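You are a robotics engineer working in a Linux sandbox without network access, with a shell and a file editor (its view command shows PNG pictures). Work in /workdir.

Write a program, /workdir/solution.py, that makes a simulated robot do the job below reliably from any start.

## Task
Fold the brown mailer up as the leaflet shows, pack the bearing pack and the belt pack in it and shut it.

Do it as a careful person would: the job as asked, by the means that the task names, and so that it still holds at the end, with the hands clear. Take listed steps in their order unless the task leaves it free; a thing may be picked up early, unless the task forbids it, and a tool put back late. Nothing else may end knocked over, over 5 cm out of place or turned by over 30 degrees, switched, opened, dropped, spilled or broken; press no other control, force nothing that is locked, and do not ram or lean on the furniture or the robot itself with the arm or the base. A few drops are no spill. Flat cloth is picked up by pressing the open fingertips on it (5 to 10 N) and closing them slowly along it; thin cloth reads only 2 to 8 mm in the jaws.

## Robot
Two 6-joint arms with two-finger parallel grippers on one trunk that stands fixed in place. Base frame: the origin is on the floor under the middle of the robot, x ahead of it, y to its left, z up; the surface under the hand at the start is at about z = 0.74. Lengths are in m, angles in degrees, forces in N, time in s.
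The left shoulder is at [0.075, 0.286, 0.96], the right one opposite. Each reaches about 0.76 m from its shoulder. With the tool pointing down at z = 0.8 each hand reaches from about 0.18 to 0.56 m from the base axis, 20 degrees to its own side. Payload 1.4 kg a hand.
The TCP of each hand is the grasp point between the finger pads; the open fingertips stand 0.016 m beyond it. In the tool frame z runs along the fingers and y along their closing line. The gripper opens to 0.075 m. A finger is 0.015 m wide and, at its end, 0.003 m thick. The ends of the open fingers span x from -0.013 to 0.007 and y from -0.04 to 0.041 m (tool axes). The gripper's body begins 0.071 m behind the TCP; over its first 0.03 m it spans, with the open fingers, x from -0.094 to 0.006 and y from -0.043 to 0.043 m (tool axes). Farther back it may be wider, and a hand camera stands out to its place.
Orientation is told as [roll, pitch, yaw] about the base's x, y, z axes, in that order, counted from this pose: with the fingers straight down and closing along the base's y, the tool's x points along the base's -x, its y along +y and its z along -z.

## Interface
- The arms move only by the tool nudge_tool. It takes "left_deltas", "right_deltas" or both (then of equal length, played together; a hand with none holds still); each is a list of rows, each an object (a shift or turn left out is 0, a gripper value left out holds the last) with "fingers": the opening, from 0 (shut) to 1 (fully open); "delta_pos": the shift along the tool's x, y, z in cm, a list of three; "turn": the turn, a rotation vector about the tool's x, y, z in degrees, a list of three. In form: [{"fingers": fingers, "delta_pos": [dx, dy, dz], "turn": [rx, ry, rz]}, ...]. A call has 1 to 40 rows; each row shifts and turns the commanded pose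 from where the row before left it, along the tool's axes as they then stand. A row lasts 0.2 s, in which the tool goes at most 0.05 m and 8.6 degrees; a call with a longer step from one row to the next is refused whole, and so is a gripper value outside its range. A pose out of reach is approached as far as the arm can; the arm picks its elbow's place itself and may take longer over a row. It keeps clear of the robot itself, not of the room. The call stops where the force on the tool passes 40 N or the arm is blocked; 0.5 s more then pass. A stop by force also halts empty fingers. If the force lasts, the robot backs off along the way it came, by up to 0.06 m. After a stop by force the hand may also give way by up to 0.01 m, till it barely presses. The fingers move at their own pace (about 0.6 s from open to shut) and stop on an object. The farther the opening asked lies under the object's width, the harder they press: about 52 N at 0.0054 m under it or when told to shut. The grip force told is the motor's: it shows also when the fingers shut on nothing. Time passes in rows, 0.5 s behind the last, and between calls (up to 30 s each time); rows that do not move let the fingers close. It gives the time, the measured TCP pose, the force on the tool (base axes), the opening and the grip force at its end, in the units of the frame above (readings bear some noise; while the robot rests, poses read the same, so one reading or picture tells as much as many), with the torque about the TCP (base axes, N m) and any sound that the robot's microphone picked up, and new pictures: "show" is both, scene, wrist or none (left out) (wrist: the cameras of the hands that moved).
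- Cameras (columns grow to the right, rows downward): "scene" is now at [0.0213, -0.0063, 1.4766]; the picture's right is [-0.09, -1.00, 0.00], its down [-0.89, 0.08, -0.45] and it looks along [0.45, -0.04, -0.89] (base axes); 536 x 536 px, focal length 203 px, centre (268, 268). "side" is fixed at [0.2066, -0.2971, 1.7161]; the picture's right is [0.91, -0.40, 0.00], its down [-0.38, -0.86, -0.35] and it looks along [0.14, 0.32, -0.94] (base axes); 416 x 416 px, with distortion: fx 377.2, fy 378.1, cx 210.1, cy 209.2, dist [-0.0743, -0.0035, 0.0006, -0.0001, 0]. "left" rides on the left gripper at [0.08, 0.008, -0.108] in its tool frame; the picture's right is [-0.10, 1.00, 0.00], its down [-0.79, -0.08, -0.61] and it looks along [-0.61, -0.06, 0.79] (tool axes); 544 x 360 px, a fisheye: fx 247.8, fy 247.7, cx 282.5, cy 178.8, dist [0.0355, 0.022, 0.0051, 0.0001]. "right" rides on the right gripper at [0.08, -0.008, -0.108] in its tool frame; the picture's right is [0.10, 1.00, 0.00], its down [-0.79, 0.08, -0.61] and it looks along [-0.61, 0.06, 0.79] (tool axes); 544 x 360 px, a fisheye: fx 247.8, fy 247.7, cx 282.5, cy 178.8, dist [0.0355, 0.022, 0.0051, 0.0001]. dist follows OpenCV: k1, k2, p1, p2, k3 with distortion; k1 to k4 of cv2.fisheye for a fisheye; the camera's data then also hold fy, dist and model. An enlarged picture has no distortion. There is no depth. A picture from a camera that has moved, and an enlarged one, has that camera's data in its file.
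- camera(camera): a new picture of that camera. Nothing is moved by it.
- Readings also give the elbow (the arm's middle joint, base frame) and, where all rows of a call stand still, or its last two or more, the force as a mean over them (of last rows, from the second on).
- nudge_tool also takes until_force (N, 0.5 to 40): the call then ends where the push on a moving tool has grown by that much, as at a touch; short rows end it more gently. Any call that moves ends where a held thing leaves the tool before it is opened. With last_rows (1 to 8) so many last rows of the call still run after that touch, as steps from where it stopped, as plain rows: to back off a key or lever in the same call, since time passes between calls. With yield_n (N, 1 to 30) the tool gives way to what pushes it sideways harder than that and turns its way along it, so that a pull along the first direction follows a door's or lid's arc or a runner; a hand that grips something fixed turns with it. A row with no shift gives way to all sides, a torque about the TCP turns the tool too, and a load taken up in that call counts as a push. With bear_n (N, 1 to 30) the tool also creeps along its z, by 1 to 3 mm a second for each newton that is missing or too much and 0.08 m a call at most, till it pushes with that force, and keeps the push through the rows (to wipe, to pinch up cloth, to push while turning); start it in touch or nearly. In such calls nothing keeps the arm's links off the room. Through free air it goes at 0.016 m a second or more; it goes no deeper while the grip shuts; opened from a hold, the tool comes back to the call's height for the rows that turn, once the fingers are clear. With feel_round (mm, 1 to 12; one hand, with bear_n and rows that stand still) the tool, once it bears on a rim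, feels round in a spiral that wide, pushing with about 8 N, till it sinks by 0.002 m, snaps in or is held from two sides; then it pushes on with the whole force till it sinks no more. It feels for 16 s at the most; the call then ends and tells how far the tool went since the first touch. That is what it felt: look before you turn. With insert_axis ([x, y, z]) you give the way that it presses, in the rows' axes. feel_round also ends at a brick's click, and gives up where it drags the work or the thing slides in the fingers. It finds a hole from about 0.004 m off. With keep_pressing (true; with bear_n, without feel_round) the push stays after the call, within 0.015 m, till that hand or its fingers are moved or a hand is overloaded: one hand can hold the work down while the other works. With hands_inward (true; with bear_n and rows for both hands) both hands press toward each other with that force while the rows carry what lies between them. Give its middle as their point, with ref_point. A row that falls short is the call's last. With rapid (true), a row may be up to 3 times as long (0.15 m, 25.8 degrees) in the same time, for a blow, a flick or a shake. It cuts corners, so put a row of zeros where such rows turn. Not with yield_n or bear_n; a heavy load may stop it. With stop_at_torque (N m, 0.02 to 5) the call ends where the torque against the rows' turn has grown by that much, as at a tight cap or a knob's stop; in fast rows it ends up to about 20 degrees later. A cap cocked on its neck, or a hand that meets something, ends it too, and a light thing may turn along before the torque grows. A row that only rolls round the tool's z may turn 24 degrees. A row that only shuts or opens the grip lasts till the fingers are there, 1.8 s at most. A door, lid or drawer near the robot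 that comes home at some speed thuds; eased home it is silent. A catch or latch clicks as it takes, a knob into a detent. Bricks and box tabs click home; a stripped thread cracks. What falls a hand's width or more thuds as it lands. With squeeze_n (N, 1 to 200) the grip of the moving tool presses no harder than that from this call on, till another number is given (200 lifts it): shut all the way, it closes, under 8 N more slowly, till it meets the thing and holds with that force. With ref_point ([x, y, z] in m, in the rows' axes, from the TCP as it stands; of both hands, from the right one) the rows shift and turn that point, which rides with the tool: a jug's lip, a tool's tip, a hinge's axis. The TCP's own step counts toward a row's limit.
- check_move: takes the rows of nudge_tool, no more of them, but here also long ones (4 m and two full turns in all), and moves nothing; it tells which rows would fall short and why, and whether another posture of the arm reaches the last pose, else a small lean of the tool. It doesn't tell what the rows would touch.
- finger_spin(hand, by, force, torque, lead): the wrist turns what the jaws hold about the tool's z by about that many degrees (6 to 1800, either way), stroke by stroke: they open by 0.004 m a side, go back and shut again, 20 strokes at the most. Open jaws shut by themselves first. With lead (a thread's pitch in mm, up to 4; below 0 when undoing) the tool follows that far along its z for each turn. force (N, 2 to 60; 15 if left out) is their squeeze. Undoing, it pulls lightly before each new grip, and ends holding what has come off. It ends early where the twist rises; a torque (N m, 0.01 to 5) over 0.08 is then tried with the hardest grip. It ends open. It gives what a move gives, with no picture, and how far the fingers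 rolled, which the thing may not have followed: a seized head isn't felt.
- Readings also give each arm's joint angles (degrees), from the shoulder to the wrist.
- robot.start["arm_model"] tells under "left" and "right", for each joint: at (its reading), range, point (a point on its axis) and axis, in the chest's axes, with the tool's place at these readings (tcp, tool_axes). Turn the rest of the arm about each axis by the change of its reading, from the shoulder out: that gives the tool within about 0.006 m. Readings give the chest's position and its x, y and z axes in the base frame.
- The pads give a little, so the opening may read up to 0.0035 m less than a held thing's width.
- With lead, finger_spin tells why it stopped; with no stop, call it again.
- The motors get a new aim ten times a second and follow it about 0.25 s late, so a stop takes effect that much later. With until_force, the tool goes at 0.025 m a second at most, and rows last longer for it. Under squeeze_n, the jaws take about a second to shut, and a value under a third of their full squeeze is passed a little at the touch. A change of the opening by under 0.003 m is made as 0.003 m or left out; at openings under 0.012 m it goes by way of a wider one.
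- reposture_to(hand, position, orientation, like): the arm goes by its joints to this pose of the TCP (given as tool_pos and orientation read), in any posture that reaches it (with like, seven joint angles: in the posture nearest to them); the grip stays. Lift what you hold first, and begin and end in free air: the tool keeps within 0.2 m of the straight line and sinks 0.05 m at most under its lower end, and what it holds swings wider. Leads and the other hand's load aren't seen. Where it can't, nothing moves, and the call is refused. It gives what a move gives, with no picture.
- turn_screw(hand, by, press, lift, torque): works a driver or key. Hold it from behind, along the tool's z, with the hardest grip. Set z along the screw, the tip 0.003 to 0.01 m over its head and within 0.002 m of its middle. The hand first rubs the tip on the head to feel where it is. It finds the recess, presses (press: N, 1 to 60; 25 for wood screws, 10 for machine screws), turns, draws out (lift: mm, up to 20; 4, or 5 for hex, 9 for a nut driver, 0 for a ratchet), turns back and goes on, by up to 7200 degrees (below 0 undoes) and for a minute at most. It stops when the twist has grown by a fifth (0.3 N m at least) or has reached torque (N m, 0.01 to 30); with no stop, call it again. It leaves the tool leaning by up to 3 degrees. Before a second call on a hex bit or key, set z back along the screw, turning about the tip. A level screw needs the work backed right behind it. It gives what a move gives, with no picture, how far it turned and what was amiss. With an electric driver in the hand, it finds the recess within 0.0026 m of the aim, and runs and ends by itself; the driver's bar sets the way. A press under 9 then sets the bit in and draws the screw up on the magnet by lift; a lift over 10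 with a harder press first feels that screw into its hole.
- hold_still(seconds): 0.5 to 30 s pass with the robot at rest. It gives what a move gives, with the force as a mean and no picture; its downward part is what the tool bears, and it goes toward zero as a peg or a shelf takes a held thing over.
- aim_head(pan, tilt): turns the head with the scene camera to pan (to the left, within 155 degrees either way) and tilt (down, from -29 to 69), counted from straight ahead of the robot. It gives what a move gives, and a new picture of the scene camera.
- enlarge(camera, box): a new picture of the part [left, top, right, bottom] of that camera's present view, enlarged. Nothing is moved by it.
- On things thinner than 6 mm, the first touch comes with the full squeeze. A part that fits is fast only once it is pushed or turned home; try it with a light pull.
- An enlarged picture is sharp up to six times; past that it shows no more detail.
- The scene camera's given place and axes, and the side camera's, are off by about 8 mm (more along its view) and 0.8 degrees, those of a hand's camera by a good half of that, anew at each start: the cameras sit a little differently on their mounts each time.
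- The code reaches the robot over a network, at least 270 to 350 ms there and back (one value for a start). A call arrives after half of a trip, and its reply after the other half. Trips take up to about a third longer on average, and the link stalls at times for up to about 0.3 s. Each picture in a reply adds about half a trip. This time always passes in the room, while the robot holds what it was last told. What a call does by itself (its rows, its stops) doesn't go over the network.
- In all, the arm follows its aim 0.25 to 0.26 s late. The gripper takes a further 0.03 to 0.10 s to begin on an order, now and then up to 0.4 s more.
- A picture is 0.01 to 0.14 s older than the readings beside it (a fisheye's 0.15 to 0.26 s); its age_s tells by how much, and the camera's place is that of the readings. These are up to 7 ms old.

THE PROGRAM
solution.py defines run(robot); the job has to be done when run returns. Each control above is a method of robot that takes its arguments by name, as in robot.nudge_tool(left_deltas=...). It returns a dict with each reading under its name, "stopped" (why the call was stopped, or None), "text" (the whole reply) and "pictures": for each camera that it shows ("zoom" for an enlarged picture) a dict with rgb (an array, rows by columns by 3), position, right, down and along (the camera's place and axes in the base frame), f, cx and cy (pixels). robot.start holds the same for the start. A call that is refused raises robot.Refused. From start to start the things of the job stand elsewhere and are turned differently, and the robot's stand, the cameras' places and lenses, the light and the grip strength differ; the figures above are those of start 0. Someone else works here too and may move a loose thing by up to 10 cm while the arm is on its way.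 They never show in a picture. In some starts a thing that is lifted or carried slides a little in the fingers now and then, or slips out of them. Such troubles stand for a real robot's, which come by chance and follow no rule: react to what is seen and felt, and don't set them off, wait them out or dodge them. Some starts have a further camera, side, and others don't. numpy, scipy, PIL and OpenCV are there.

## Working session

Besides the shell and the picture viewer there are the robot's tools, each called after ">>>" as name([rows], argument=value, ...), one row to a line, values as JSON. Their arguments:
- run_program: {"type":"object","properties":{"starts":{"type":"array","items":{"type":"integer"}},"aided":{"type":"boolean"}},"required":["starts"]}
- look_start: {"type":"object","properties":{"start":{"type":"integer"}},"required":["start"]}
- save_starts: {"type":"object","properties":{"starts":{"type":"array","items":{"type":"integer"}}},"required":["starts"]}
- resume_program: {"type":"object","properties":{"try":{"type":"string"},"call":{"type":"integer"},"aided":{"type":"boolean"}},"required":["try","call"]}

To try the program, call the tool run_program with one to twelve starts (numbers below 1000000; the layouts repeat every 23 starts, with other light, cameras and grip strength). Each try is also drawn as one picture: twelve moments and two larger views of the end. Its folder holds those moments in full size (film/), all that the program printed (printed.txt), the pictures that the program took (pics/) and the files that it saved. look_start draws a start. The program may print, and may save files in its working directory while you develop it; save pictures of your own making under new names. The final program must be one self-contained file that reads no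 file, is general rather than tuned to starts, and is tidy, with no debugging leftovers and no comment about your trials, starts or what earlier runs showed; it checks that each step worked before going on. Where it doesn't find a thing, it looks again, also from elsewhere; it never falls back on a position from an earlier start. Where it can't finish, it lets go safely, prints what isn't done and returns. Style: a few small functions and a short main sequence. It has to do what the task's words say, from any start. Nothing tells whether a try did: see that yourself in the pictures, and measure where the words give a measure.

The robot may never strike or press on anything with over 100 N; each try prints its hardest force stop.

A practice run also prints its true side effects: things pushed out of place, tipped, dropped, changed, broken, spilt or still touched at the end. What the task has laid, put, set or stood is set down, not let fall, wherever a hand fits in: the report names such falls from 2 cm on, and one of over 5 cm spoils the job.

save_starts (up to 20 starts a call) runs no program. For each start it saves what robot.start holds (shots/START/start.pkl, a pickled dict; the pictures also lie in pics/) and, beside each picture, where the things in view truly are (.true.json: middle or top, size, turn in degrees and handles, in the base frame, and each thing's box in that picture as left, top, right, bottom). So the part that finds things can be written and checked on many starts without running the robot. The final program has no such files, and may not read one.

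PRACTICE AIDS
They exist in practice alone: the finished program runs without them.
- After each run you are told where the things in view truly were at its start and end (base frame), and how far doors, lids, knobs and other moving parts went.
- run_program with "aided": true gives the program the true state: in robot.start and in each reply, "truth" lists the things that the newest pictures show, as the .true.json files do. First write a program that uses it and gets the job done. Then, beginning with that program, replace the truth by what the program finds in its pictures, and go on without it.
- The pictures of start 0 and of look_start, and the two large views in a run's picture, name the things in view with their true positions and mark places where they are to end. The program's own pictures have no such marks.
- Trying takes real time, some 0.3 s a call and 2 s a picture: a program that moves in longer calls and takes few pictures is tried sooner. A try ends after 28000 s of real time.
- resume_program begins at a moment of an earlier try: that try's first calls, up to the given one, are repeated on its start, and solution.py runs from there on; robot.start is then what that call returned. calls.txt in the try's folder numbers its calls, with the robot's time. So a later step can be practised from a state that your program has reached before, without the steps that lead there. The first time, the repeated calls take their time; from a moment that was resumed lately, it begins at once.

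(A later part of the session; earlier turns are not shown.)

```bash
cd /workdir; cat src/10_base.py src/20_arm.py
```

```text
"""Folds the brown mailer as its leaflet shows, packs the two packs and shuts the lid.

Lengths are in mm, angles in degrees, forces in N.  The box frame has its origin on the table under the
middle of the box's floor, X to the box's right, Y toward its lid and Z up.  A side is +1 (right) or -1 (left).
"""
import copy
import re
from collections import namedtuple

import cv2
import numpy as np
from scipy.ndimage import map_coordinates
from scipy.optimize import least_squares
from scipy.spatial.transform import Rotation

X, Y, Z = np.eye(3)
RIGHT, LEFT = 1, -1
SIDES = (RIGHT, LEFT)


class Failed(Exception):
    """A step that could not be done."""


def vec(*values):
    return np.array(values, float)


def unit(v):
    return v / np.maximum(np.linalg.norm(v, axis=-1, keepdims=True), 1e-9)


def dot(a, b):
    return (a * b).sum(-1)


def spin(rotation_vector):
    return cv2.Rodrigues(np.radians(np.asarray(rotation_vector, float)))[0]


def spin_of(matrix):
    return Rotation.from_matrix(matrix).as_rotvec(degrees=True)


def sin(angle):
    return np.sin(np.radians(angle))


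def cos(angle):
    return np.cos(np.radians(angle))


def bearing(x, y):
    return np.degrees(np.arctan2(y, x))


def wrap(angle):
    return (angle + 180) % 360 - 180


# ---------------------------------------------------------------- the mailer

CARD = 3.0
Panel = namedtuple('Panel', 'parent hinge axis outline')


def blank_panels():
    """The die line.  A panel is named by its kind, and by its side too if it comes in a pair."""
    def whole(half):
        return np.array(half + [(-x, y) for x, y in half[::-1]], float)

    def strip(x0, y0, x1, y1):
        return [(x0, -y0), (x1, -y1), (x1, y1), (x0, y0)]

    ear = [(85, 54.5), (129.5, 55), (133.4, 58.5), (133, 90.6), (110, 106.5), (85, 107.5)]
    wing = [(77, 113), (82, 113), (89, 116), (103, 126), (115.5, 140), (125.8, 156), (125.7, 188.5), (77, 205.7)]
    inner = [(153.1, 49.5), (208, 46.5), (208, 37), (210.6, 35.5), (210.6, 18.5), (208, 17)]
    panels = {
        'floor': Panel(None, 0 * X, X, whole([(88.2, -52.5), (88.2, 52.5)])),
        'front': Panel('floor', -52.5 * Y, -X, whole([(85, -52.5), (85, -110), (10.5, -110), (7.5, -102.5), (1, -99.5)])),
        'back': Panel('floor', 52.5 * Y, X, whole([(85, 52.5), (85, 110.5)])),
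        'lid': Panel('back', 110.5 * Y, X, whole([(77, 110.5), (77, 212.2)])),
        'tuck': Panel('lid', 212.2 * Y, X, whole([(72.5, 212.2), (72.5, 243), (70, 253), (62, 262), (52, 264.5)]))}
    for side in SIDES:
        for kind, parent, hinge, outline in (
                ('front ear', 'front', 85, [(x, -y) for x, y in ear]),
                ('back ear', 'back', 85, ear),
                ('wing', 'lid', 77, wing),
                ('outer', 'floor', 88.2, strip(88.2, 53.5, 146.3, 53.5)),
                ('rim', ('outer', side), 146.3, strip(146.3, 49.5, 153.1, 49.5)),
                ('inner', ('rim', side), 153.1, inner + [(x, -y) for x, y in inner[::-1]])):
            panels[kind, side] = Panel(parent, side * hinge * X, -side * Y, np.array(outline) * (side, 1.0))
    return panels


def border(outline, spacing=4):
    """Points along an outline and the outward normal at each."""
    turning = np.sign(cv2.contourArea(outline.astype('float32'), True))
    points, normals = [], []
    for a, b in zip(outline, np.roll(outline, -1, 0)):
        count = int(np.linalg.norm(b - a) / spacing)
        points += [[*(a + (b - a) * (i + 0.5) / count), 0] for i in range(count)]
        normals += [turning * unit(vec(b[1] - a[1], a[0] - b[0], 0))] * count
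    return np.array(points), np.array(normals)


def stencil(outline):
    mask = np.zeros((1200, 1200), 'uint8')
    return cv2.fillPoly(mask, [np.round(outline * 2 + 600).astype('int32')], 1).astype(bool)


PANELS = blank_panels()
BORDERS = {name: border(panel.outline) for name, panel in PANELS.items()}
STENCILS = {name: stencil(panel.outline) for name, panel in PANELS.items()}
MIDDLE = vec(0, 45, 0)          # the flat blank's centre of mass


class Box:
    """Where the mailer lies, the direction of its Y, and how far each crease is folded."""

    def __init__(self, origin, heading, folds=None):
        self.origin, self.heading, self.folds = np.array(origin, float), heading, dict(folds or {})
        self.axes = spin((heading - 90) * Z)

    def point(self, local):
        return self.origin + np.asarray(local) @ self.axes.T

    def local(self, point):
        return (np.asarray(point) - self.origin) @ self.axes

    def changed(self, shift=(0, 0, 0), folds=None):
        """A copy, shifted by x, y and a turn, with some folds replaced."""
        return Box(self.origin + (*shift[:2], 0), self.heading + shift[2], {**self.folds, **(folds or {})})

    def frames(self):
        """For each panel, the map from the die line to its mid-plane in the base frame."""
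        frames = {None: (self.axes, self.origin + CARD / 2 * Z)}
        for name, panel in PANELS.items():
            axes, origin = frames[panel.parent]
            fold = spin(panel.axis * self.folds.get(name, 0))
            frames[name] = axes @ fold, origin + axes @ (panel.hinge - fold @ panel.hinge)
        del frames[None]
        return frames

    def edges(self):
        """Points on all panels' borders, their outward normals and their panels' normals."""
        parts = [(BORDERS[name][0] @ axes.T + origin, BORDERS[name][1] @ axes.T, np.tile(axes[:, 2], (len(BORDERS[name][0]), 1)))
                 for name, (axes, origin) in self.frames().items()]
        return [np.vstack(part) for part in zip(*parts)]

    def first_hit(self, eye, points):
        """At what share of the way from the eye to each point the card is met (inf for never)."""
        nearest = np.full(len(points), np.inf)
        for name, (axes, origin) in self.frames().items():
            start, rays = (eye - origin) @ axes, (points - eye) @ axes
            share = -start[2] / (rays[:, 2] + 1e-9)
            u, v = np.clip((start[:2] + rays[:, :2] * share[:, None]) * 2 + 600.5, 0, 1199).astype(int).T
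            nearest = np.where(STENCILS[name][v, u] & (share > 0), np.minimum(nearest, share), nearest)
        return nearest


# ---------------------------------------------------------------- the arms

LIMITS = vec([-148, 173], [-88, 118], [2, 175], [-88, 88], [2, 178], [-118, 118])
UPPER_ARM, FOREARM, FOREARM_BEND, WRIST, HAND, HAND_OFFSET, TIP = 264, 252.3, 13.76, 74, 182.3, 44, 16
MOTOR_GIVE = np.degrees(0.001 / vec(60, 60, 50, 10, 10, 10))    # degrees per N mm; this shows in the readings
WRIST_GIVE = vec(0, 0, 0, 0.0012, 0.0012, 0.0012)               # degrees per N mm; this does not
FRICTION_LAG = vec(0.28, 0.3, 0.28, 0.7, 0.75, 0.75)            # by which an unloaded joint trails its command
LOAD_FRICTION = 0.12
WEIGHTS = vec(0, 26, 20, 9.8, 9.8, 9.8)                         # what each joint carries, reckoned at the hand
BACKLASH = 0.1
TRUNK_FRONT = 170
POINTING_DOWN = np.diag([-1.0, 1.0, -1.0])
NO_FORCE = np.zeros(3)
Way = namedtuple('Way', 'tip tool force grip', defaults=(NO_FORCE, None))


def tool(sail=0, back=0, out=0):
    """The right hand's axes in the box frame.  The fingers' slanted edge (the sail) first points along Y;
    the hand then leans back toward -Y and out toward X, and the whole is turned about Z by `sail`."""
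    return spin(sail * Z) @ spin(out * Y) @ spin(back * X) @ spin(90 * Z) @ POINTING_DOWN


class Arm:
    """Kinematics of one arm, with its errors of build, and the pose that it was last told."""

    def __init__(self, side):
        self.side, self.name = side, 'right' if side == RIGHT else 'left'
        self.shoulder = vec(60, -300 * side, 960)
        self.errors = np.zeros((6, 3))      # six joint zeros, base shift and turn, camera shift and turn
        self.friction, self.going = FRICTION_LAG.copy(), np.zeros(6)
        self.as_read = self.joints = self.opening = self.command = self.aim = self.turning_point = None

    def forward(self, q):
        """The fingertips' nominal place, the tool's axes, and the joints' levers for a force at a point."""
        out = vec(cos(q[0]), self.side * sin(q[0]), 0)
        across, pitch = np.cross(Z, out), q[1] + q[2] + q[3]

        def link(angle):
            return sin(angle) * out + cos(angle) * Z

        upper = self.shoulder + 20 * out
        elbow = upper + UPPER_ARM * link(q[1])
        fore = elbow + FOREARM * link(q[1] + q[2] - FOREARM_BEND)
        wrist = fore + WRIST * link(pitch)
        yaw_axis = self.side * link(pitch + 90)
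        axes = spin(yaw_axis * (q[4] - 90)) @ np.c_[link(pitch + 90), across, link(pitch)]
        axes = axes @ spin(self.side * q[5] * Z)
        tip = wrist + HAND * axes[:, 2] + HAND_OFFSET * axes[:, 0]
        joint_axes = [self.side * Z, across, across, across, yaw_axis, self.side * axes[:, 2]]
        return tip, axes, lambda point: np.cross(joint_axes, point - np.array([self.shoulder, upper, elbow, fore, wrist, wrist]))

    def inverse(self, tip, axes):
        """The joint angles for a pose, or for an array of poses."""
        tool_x, tool_y, tool_z = np.moveaxis(axes, -1, 0)
        wrist = tip - HAND * tool_z - HAND_OFFSET * tool_x - self.shoulder
        out = unit(wrist * (1, 1, 0))
        pitch = bearing(tool_z[..., 2], dot(tool_z, out)) % 360
        yaw = np.degrees(np.arcsin(np.clip(dot(tool_z, np.cross(Z, out)), -1, 1)))
        unrolled = cos(pitch)[..., None] * out - sin(pitch)[..., None] * Z
        roll = bearing(dot(unrolled, tool_x), -dot(unrolled, tool_y))
        r, z = dot(wrist, out) - 20 - WRIST * sin(pitch), wrist[..., 2] - WRIST * cos(pitch)
        elbow = np.degrees(np.arccos(np.clip((r * r + z * z - UPPER_ARM ** 2 - FOREARM ** 2) / (2 * UPPER_ARM * FOREARM), -1, 1)))
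        lift = bearing(z, r) - bearing(UPPER_ARM + FOREARM * cos(elbow), FOREARM * sin(elbow))
        elbow += FOREARM_BEND
        return np.stack([self.side * bearing(out[..., 0], out[..., 1]), lift, elbow, pitch - lift - elbow,
                         90 - self.side * yaw, self.side * roll], -1)

    def torques(self, q, force=NO_FORCE):
        """The joints' torques from the arm's weight, and for a push of the fingertips."""
        tip, axes, levers = self.forward(q)
        return -WEIGHTS * levers(tip - axes @ vec(35, 0, 140))[:, 2], levers(tip) @ force

    def sag(self, q):
        return WRIST_GIVE * self.torques(q)[0]

    def lag(self, q, force=NO_FORCE):
        weight, push = self.torques(q, force)
        return self.friction + LOAD_FRICTION * MOTOR_GIVE * abs(weight - push)

    def pose(self, q=None, errors=None):
        """Where the fingertips and the tool truly are at these joint readings."""
        q, errors = self.joints if q is None else q, self.errors if errors is None else errors
        tip, axes, _ = self.forward(q + errors[:2].ravel() + self.sag(q))
        tilt = spin(errors[3])
        return self.shoulder + errors[2] + tilt @ (tip - self.shoulder), tilt @ axes

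    def solve(self, way):
        tilt = spin(-self.errors[3])
        q = self.inverse(self.shoulder + tilt @ (way.tip - self.shoulder - self.errors[2]), tilt @ way.tool)
        return q - self.errors[:2].ravel() - self.sag(q)

    def outline(self, way, q):
        """Outermost points of the hand, its camera and the wrist."""
        width = 37 + (self.opening if way.grip is None else way.grip) / 2
        points = [way.tip + way.tool @ vec(*point) for point in (
            (0, 0, 0), (-81, width, -86), (-81, -width, -86), (6, width, -86), (6, -width, -86), (100, 0, -128), (-HAND_OFFSET, 0, -HAND))]
        pitch = q[..., 1:4].sum(-1, keepdims=True)
        return np.array(points + [points[-1] - WRIST * (sin(pitch) * unit((points[-1] - self.shoulder) * (1, 1, 0)) + cos(pitch) * Z)])

    def margin(self, way):
        """How many degrees the joints have to spare at a pose.  A nearly straight elbow and the trunk count as limits."""
        q = self.inverse(way.tip, way.tool)
        x, _, z = np.moveaxis(self.outline(way, q), -1, 0)
        trunk = np.minimum(np.min(x[:-2] + 0.75 * np.maximum(z[:-2] - 860, 0), 0), np.min(x[-2:] + 0.4 * np.maximum(z[-2:] - 910, 0), 0))
        return np.min([np.minimum(q - LIMITS[:, 0], LIMITS[:, 1] - q).min(-1), (q[..., 2] - FOREARM_BEND - 12) / 2, (trunk - TRUNK_FRONT) / 3], 0)

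    def read(self, reading):
        axes = Rotation.from_euler('xyz', reading[self.name + '_orientation'], degrees=True).as_matrix() @ POINTING_DOWN
        self.as_read = 1000 * vec(*reading[self.name + '_tool_pos']) + TIP * axes[:, 2], axes
        self.joints = self.inverse(*self.as_read) - BACKLASH * self.going
        self.opening = 1000 * reading[self.name + '_opening']

    def steps(self, ways, pace):
        """The poses, one for each row, on straight lines through the ways."""
        steps, last = [], self.aim
        for way in ways:
            turn = spin_of(last.tool.T @ way.tool)
            count = int(np.ceil(max(np.linalg.norm(way.tip - last.tip) / pace, np.linalg.norm(turn) / 7,
                                    np.linalg.norm(way.force - last.force) / 4, 1)))
            steps += [Way(last.tip + (way.tip - last.tip) * share, last.tool @ spin(turn * share),
                          last.force + (way.force - last.force) * share, way.grip)
                      for share in np.arange(1, count + 1) / count]
            last = way
        return steps

    def glide(self, way):
        """The poses, one for each row, on a straight line in joint space."""
        start, end = self.solve(self.aim), self.solve(way)
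        poses = [self.pose(start + (end - start) * share) for share in np.linspace(0, 1, 9)]
        count = 1 + int(8 * max(max(np.linalg.norm(b[0] - a[0]) / 44, np.linalg.norm(spin_of(a[1].T @ b[1])) / 7.8)
                                for a, b in zip(poses, poses[1:])))
        return [Way(*self.pose(start + (end - start) * i / count), grip=way.grip) for i in range(1, count)] + [way]

    def rows(self, steps):
        """Rows for the steps, each with the state after it.  The command leads each joint by its friction
        and by what the soft joint gives under the step's force."""
        rows, (point, axes), going, turning_point = [], self.command, self.going, self.turning_point
        for step in steps:
            q = self.solve(step)
            moving = (abs(q - turning_point) > 0.3) | ((q - turning_point) * going > 0)
            going, turning_point = np.where(moving, np.sign(q - turning_point), going), np.where(moving, q, turning_point)
            told = q + going * self.lag(q, step.force) + (MOTOR_GIVE + WRIST_GIVE) * self.torques(q, step.force)[1]
            tip, new_axes, _ = self.forward(np.clip(told, LIMITS[:, 0] + 1, LIMITS[:, 1] - 1))
            shift, turn = (tip - TIP * new_axes[:, 2] - point) @ axes, spin_of(axes.T @ new_axes)
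            share = 1 / max(1, np.linalg.norm(shift) / 49, np.linalg.norm(turn) / 8.5)
            point, axes = point + axes @ shift * share, axes @ spin(turn * share)
            row = {'delta_pos': list(shift * share / 10), 'turn': list(turn * share)}
            rows.append((row if step.grip is None else {**row, 'fingers': step.grip / 75}, ((point, axes), step, going, turning_point)))
        return rows

    def learn_lag(self, travel):
        """After a move through free air, notes how far the joints that moved have stayed behind."""
        point, axes = self.command
        behind = self.inverse(point + TIP * axes[:, 2], axes) - self.joints
        self.friction += 0.3 * np.clip(behind * self.going - self.lag(self.joints), -0.5, 0.5) * (travel * self.going > 1.5)
```

```bash
cd /workdir; cat src/30_vision.py src/40_cell.py
```

```text
# ---------------------------------------------------------------- pictures

class View:
    """A picture with its camera.  `red` and `blue` are log colour ratios, counted from the table's green."""

    def __init__(self, picture, arm=None):
        self.lens = {key: picture.get(key) for key in ('f', 'fy', 'cx', 'cy', 'dist', 'model')}
        self.told = 1000 * vec(*picture['position']), np.c_[picture['right'], picture['down'], picture['along']]
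        self.arm, self.joints, self.hand = arm, arm and arm.joints, arm and arm.as_read
        self.eye, self.axes = self.told
        logs = np.log(cv2.GaussianBlur(picture['rgb'].astype('float32'), (0, 0), 0.7) + 4)
        self.light, red, blue = logs[..., 1], logs[..., 0] - logs[..., 1], logs[..., 2] - logs[..., 1]
        green = (self.light > 3.7) & (red < 0.08) & (red > -0.3) & (blue < -0.08) & (blue > -0.5)
        table = (np.median(red[green]), np.median(blue[green])) if green.sum() > 500 else (-0.1, -0.3)
        self.red, self.blue = red - table[0], blue - table[1]

    def correct(self, errors):
        """Sets the camera's true place, from its arm's errors or from its own shift and turn."""
        eye, axes = self.told
        if self.arm:
            (told_tip, told_tool), (tip, true_tool) = self.hand, self.arm.pose(self.joints, errors)
            eye = tip + true_tool @ ((eye - told_tip) @ told_tool + errors[4])
            self.eye, self.axes = eye, true_tool @ spin(errors[5]) @ told_tool.T @ axes
        else:
            self.eye, self.axes = eye + errors[0], spin(errors[1]) @ axes
        return self

    def project(self, points):
        x, y, z = np.moveaxis((points - self.eye) @ self.axes, -1, 0)
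        lens = self.lens
        if lens['model'] == 'fisheye':
            radius = np.hypot(x, y) + 1e-9
            angle = np.arctan2(radius, z)
            scale = angle * np.polyval([*lens['dist'][::-1], 1], angle ** 2) / radius
        else:
            scale = 1 / np.maximum(z, 1)
        return np.stack([lens['cx'] + lens['f'] * x * scale, lens['cy'] + (lens['fy'] or lens['f']) * y * scale], -1)

    def sample(self, pixels, *channels):
        where = [pixels[..., 1] - 0.5, pixels[..., 0] - 0.5]
        return [map_coordinates(getattr(self, name), where, order=1, cval=np.nan) for name in channels or ('red', 'blue', 'light')]


def is_table(red, blue, light):
    return (abs(red) < 0.1) & (abs(blue) < 0.12) & (light > 3.3)


def is_card(red, blue, light):
    return (red > 0.29) & (red < 0.62) & (blue < -0.06) & (blue > -0.42) & (light > 3.2)


CELL = 3
GRID = np.stack(np.meshgrid(np.arange(-100, 900, CELL), np.arange(-900, 800, CELL), indexing='ij'), -1)


def from_above(view, height):
    """The view's colours on a level grid."""
    return view.sample(view.project(np.dstack([GRID, np.full(GRID.shape[:2], height)])))


def search_mailer(view, box):
    """The place and heading at which the mailer, folded like `box`, fits the picture best, and the share of it that does."""
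    height, middle = box.origin[2] + CARD, box.point(MIDDLE)
    colours = from_above(view, height)
    evidence = is_card(*colours).astype('float32') - is_table(*colours)
    half, best = 100, (0, box)
    for heading in range(0, 360, 4):
        turned = Box(middle - spin((heading - 90) * Z) @ MIDDLE, heading, box.folds)
        shape = np.zeros((2 * half + 1, 2 * half + 1), 'float32')
        for name, (axes, origin) in turned.frames().items():
            rays = origin + PANELS[name].outline @ axes[:, :2].T - view.eye
            corners = (view.eye + rays * (height - view.eye[2]) / rays[:, 2:] - middle) / CELL + half
            cv2.fillPoly(shape, [np.round(corners[:, 1::-1]).astype('int32')], 1)
        scores = cv2.filter2D(evidence, -1, 2 * shape - cv2.dilate(shape, np.ones((11, 11))), borderType=cv2.BORDER_CONSTANT)
        spot = np.unravel_index(scores.argmax(), scores.shape)
        if scores[spot] / shape.sum() > best[0]:
            best = scores[spot] / shape.sum(), turned.changed((*GRID[spot] - middle[:2], 0))
    return best


Pack = namedtuple('Pack', 'length width berth is_its_colour')
PACK_HEIGHT = 17
PACKS = {'belt pack': Pack(70, 48, 39, lambda red, blue, light: (blue > 0.4) & (red < 0.05)),
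         'bearing pack': Pack(64, 38, -41, lambda red, blue, light: (red > 0.64) & (blue < -0.3))}


def sight_pack(view, pack, height):
    """A pack's frame, X along its length.  Its footprint is what its outline covers both at its foot and at its top."""
    hulls = []
    for level in (height, height + PACK_HEIGHT):
        mask = cv2.morphologyEx(pack.is_its_colour(*from_above(view, level)).astype('uint8'), cv2.MORPH_CLOSE, np.ones((11, 11)))
        hulls.append([cv2.convexHull(GRID[c[:, 0, 1], c[:, 0, 0]].astype('float32'))
                      for c in cv2.findContours(mask, cv2.RETR_EXTERNAL, cv2.CHAIN_APPROX_NONE)[0] if len(c) > 30])
    for area, common in (cv2.intersectConvexConvex(foot, top) for foot in hulls[0] for top in hulls[1]):
        if area > 0.6 * pack.length * pack.width:
            centre, size, angle = cv2.minAreaRect(common)
            if abs(max(size) + CELL - pack.length) < 10 and abs(min(size) + CELL - pack.width) < 10:
                return Box((*centre, height), angle + 90 * (size[0] > size[1]))
    return None


Match = namedtuple('Match', 'index face normal pixel')


def edge_points(box, match):
    points, _, faces = box.edges()
    return points[match.index] + faces[match.index] * match.face[:, None]


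def match_outline(view, box, reach, is_beyond):
    """Pairs points of the box's silhouette with the steps from card to what lies beyond, within `reach` pixels of them."""
    points, outward, faces = box.edges()
    pixels = view.project(points)
    along = unit(view.project(points + np.cross(outward, faces)) - pixels)
    normal = along[:, ::-1] * (1, -1)
    normal *= np.sign(((view.project(points + outward) - pixels) * normal).sum(1, keepdims=True))
    face = CARD / 2 * np.sign(((view.project(points + faces) - pixels) * normal).sum(1))
    points = points + faces * face[:, None]
    index = np.flatnonzero(np.isinf(box.first_hit(view.eye, points + 3 * outward)) & np.isinf(box.first_hit(view.eye, points + 7 * outward)))
    pixels, normal, offsets = view.project(points[index]), normal[index], np.arange(-reach - 3, reach + 3.1, 0.5)
    colours = view.sample(pixels[:, None] + normal[:, None] * offsets[:, None])
    red = np.nan_to_num(colours[0])
    step = np.where(is_card(*colours)[:, :-12] & is_beyond(*colours)[:, 12:], red[:, 4:-8] - red[:, 8:-4], 0)
    near = abs(offsets[6:-6] - offsets[6:-6][(step - 0.002 * abs(offsets[6:-6])).argmax(1), None]) < 2.1
    weight = np.maximum(step * near, 0) ** 2
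    found = weight.max(1) > 0.08 ** 2
    offset = (weight @ offsets[6:-6])[found] / weight.sum(1)[found] + 0.35
    return Match(index[found], face[index][found], normal[found], pixels[found] + normal[found] * offset[:, None])


def misfit(view, points, match):
    return ((view.project(points) - match.pixel) * match.normal).sum(1)


def sight_blank(view, box):
    """Finds the flat blank's outline in a view whose camera is known only roughly: its points and their pixels."""
    probe, nudge = copy.copy(view), np.zeros(6)

    def residuals(nudge):
        probe.eye, probe.axes = view.eye + nudge[:3], spin(nudge[3:]) @ view.axes
        return np.r_[misfit(probe, points, match), nudge / (15, 15, 15, 4, 4, 4)]

    for reach in (40, 25, 12, 6, 3, 3):
        match = match_outline(probe, box, reach, is_table)
        points = edge_points(box, match)
        nudge = least_squares(residuals, nudge, loss='cauchy', f_scale=max(0.7, reach / 5)).x
        errors = residuals(nudge)[:-6]
    good = abs(errors) < 1.5
    if good.sum() < 70 or good.mean() < 0.8:
        return None
    keep = np.flatnonzero(good)[::max(1, good.sum() // 90)]
    return box.local(points[keep]), Match(*(part[keep] for part in match))


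def fit_mailer(view, box, creases):
    """Fits the mailer's place and the named creases to its outline.  Returns None where the picture belies the fit."""
    def moved(change):
        return box.changed(change[:3], {name: box.folds.get(name, 0) + turn for name, turn in zip(creases, change[3:])})

    for reach in (25, 12, 6, 3, 3):
        match = match_outline(view, box, reach, lambda red, blue, light: red < 0.25)
        box = moved(least_squares(lambda change: np.r_[misfit(view, edge_points(moved(change), match), match), change / 20],
                                  np.zeros(3 + len(creases)), loss='cauchy', f_scale=max(0.7, reach / 5), max_nfev=8).x)
    points, outward, _ = box.edges()
    table_on_card = is_table(*view.sample(view.project(points - 5 * outward)))
    return box if len(match.index) > 30 and table_on_card.mean() < 0.06 else None


ARM_DOUBT = vec([1, 1.5, 1.5], [2.5, 2.5, 2.5], [5, 5, 5], [1, 1, 1], [4, 4, 4], [0.5, 0.5, 0.5])
HEAD_DOUBT = vec([10, 10, 15], [0.9, 0.9, 0.9])


def adjust(sightings, arms, head_errors, table):
    """Fits the arms' and cameras' errors, the table's height and the blank's places to all sightings.
    Each sighting is (box, view, points of the blank, match).  Returns the head's errors and the last box."""
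    boxes = list({id(box): box for box, *_ in sightings}.values())
    doubts = np.vstack([HEAD_DOUBT, ARM_DOUBT, ARM_DOUBT, [[60, 60, 20]] * len(boxes)])

    def unpack(values):
        rows = values[1:].reshape(-1, 3) * doubts
        placed = {id(box): Box((*box.origin[:2] + shift[:2], table + 5 * values[0]), box.heading + shift[2])
                  for box, shift in zip(boxes, rows[14:])}
        return {None: rows[:2], arms[RIGHT]: rows[2:8], arms[LEFT]: rows[8:14]}, placed

    def residuals(values):
        errors, placed = unpack(values)
        return np.concatenate([values] + [
            (0.3 if view.arm else 0.6) * misfit(view.correct(errors[view.arm]), placed[id(box)].point(points), match)
            for box, view, points, match in sightings])

    known = np.vstack([head_errors, arms[RIGHT].errors, arms[LEFT].errors, np.zeros((len(boxes), 3))])
    errors, placed = unpack(least_squares(residuals, np.r_[0, (known / doubts).ravel()], max_nfev=8).x)
    for arm in arms.values():
        arm.errors = errors[arm]
    return errors[None], placed[id(boxes[-1])]


# ---------------------------------------------------------------- the robot

OPEN, SHUT = 75, 0


class Cell:
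    """The robot, and what is known of the table and the mailer."""

    def __init__(self, robot):
        self.robot, self.reading = robot, robot.start
        self.arms = {side: Arm(side) for side in SIDES}
        self.head, self.head_errors = View(robot.start['pictures']['scene']), np.zeros((2, 3))
        self.box = self.table = None
        self.sightings, self.packs = [], {}
        self.note(robot.start)

    def note(self, reading):
        self.reading = reading
        for arm in self.arms.values():
            arm.read(reading)

    def play(self, steps, settle=1):
        """Runs the steps of one or both arms."""
        count = max(map(len, steps.values())) + settle
        plans = {side: self.arms[side].rows(part + part[-1:] * (count - len(part))) for side, part in steps.items()}
        for first in range(0, count, 40):
            reply = self.robot.nudge_tool(**{self.arms[side].name + '_deltas': [row for row, _ in plan[first:first + 40]]
                                             for side, plan in plans.items()})
            for side, plan in plans.items():
                arm = self.arms[side]
                arm.command, arm.aim, arm.going, arm.turning_point = plan[:first + 40][-1][1]
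            self.note(reply)
            if reply['stopped'] or re.search('short', reply['text']):
                self.withdraw()
                raise Failed(f'a move was cut short: {reply["stopped"] or "out of reach"}')

    def check_reach(self, side, ways):
        if min(self.arms[side].margin(way) for way in ways) < 0:
            raise Failed(f'the {self.arms[side].name} hand cannot reach its work')

    def move(self, side, *ways, pace=25):
        """Moves a hand along straight lines."""
        self.check_reach(side, ways)
        self.play({side: self.arms[side].steps(ways, pace)})

    def fly(self, goals):
        """Moves hands through free air, each by its ways in turn."""
        steps, starts = {}, {}
        for side, ways in goals.items():
            self.check_reach(side, ways)
            arm, steps[side] = copy.copy(self.arms[side]), []
            for way in ways:
                steps[side] += arm.glide(way)
                arm.aim = way
            starts[side] = arm.solve(steps[side][-3:][0]) if len(steps[side]) > 2 else arm.joints
        self.play(steps, settle=2)
        for side, start in starts.items():
            self.arms[side].learn_lag(self.arms[side].joints - start)

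    def parking(self, side):
        return Way(vec(225, -300 * side, 930), POINTING_DOWN)

    def park(self, *sides):
        self.fly({side: [self.parking(side)] for side in sides})

    def repose(self, side):
        """Sends a hand to its parking pose by its joints, which also makes its command known."""
        arm, way = self.arms[side], self.parking(side)
        like = list(arm.solve(way))
        self.note(self.robot.reposture_to(hand=arm.name, position=list((way.tip + TIP * Z) / 1000), orientation=[0, 0, 0],
                                          like=like[:2] + [0] + like[2:]))
        arm.command, arm.aim = (way.tip + TIP * Z, way.tool), Way(*arm.pose())
        arm.going, arm.turning_point = np.zeros(6), arm.joints

    def withdraw(self):
        """Draws both hands back along their fingers and parks them, wherever they were stopped."""
        for side, arm in self.arms.items():
            if arm.pose()[0][2] < 900:
                self.note(self.robot.nudge_tool(**{arm.name + '_deltas': [{'delta_pos': [0, 0, -2.5]}] * 5}))
            self.repose(side)

    def look(self, point, radius):
        """An enlarged picture from the head, of a ball round the point."""
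        self.head.correct(self.head_errors)
        centre, half = self.head.project(point), radius * self.head.lens['f'] / ((point - self.head.eye) @ self.head.axes[:, 2])
        corners = np.clip(np.r_[centre - half, centre + half], 0, 2 * self.head.lens['cx'])
        return View(self.robot.enlarge(camera='scene', box=[int(c) for c in corners])['pictures']['zoom']).correct(self.head_errors)

    def overview(self):
        return View(self.robot.camera(camera='scene')['pictures']['scene']).correct(self.head_errors)

    def track(self, *creases):
        """Looks where the mailer is now and how far the named creases are folded; searches for it if it was moved."""
        for attempt in range(3):
            guess = search_mailer(self.overview(), self.box)[1] if attempt else self.box
            found = fit_mailer(self.look(guess.point((0, 30, 20)), 260), guess, creases)
            if found:
                self.box = found
                return
        raise Failed('the mailer is not where, or not folded as, it should be')

    def look_from_hand(self, side):
        arm = self.arms[side]
        return View(self.robot.camera(camera=arm.name)['pictures'][arm.name], arm).correct(arm.errors)


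def placed(frame, side, way):
    """A way given in a box's frame for the right hand, in the base frame; mirrored if it is for the left."""
    mirror = frame.axes * (side, 1, 1)
    return Way(frame.origin + mirror @ way.tip, mirror @ way.tool * (1, side, 1), mirror @ way.force, way.grip)


class Rehearsal:
    """Stands in for a hand and only notes the ways that it is sent."""

    def __init__(self, side):
        self.side, self.ways = side, []

    def note(self, ways):
        for way in ways:
            self.ways.append(way._replace(grip=self.ways[-1].grip) if way.grip is None and self.ways else way)

    def fly(self, *ways):
        self.note(ways)

    def move(self, *ways, pace=25):
        self.note(ways)

    def park(self):
        pass

    def press(self, point, axes, force, grip):
        """Comes down on a point and presses on it."""
        self.fly(Way(point + 40 * Z, axes, grip=grip))
        self.move(Way(point + 10 * Z, axes), Way(point, axes), Way(point, axes), Way(point, axes, -force * Z), pace=12)

    def back_off(self, distance=70):
        tip, axes, *_ = self.ways[-1]
        self.move(Way(tip, axes), Way(tip - distance * axes[:, 2], axes))

    def leave(self, distance=70):
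        self.back_off(distance)
        self.park()


class Hand(Rehearsal):
    """A hand at work.  Its ways are written as for the right hand, in the mailer's frame or another."""

    def __init__(self, cell, side, frame=None):
        super().__init__(side)
        self.cell, self.arm, self.frame = cell, cell.arms[side], frame or cell.box

    def placed(self, ways):
        self.note(ways)
        return [placed(self.frame, self.side, way) for way in ways]

    def fly(self, *ways):
        self.cell.fly({self.side: self.placed(ways)})

    def move(self, *ways, pace=25):
        self.cell.move(self.side, *self.placed(ways), pace=pace)

    def park(self):
        self.cell.park(self.side)

    def miss(self):
        """How far the fingertips are from where they were sent."""
        return (self.arm.pose()[0] - self.arm.aim.tip) @ self.frame.axes * (self.side, 1, 1)
```

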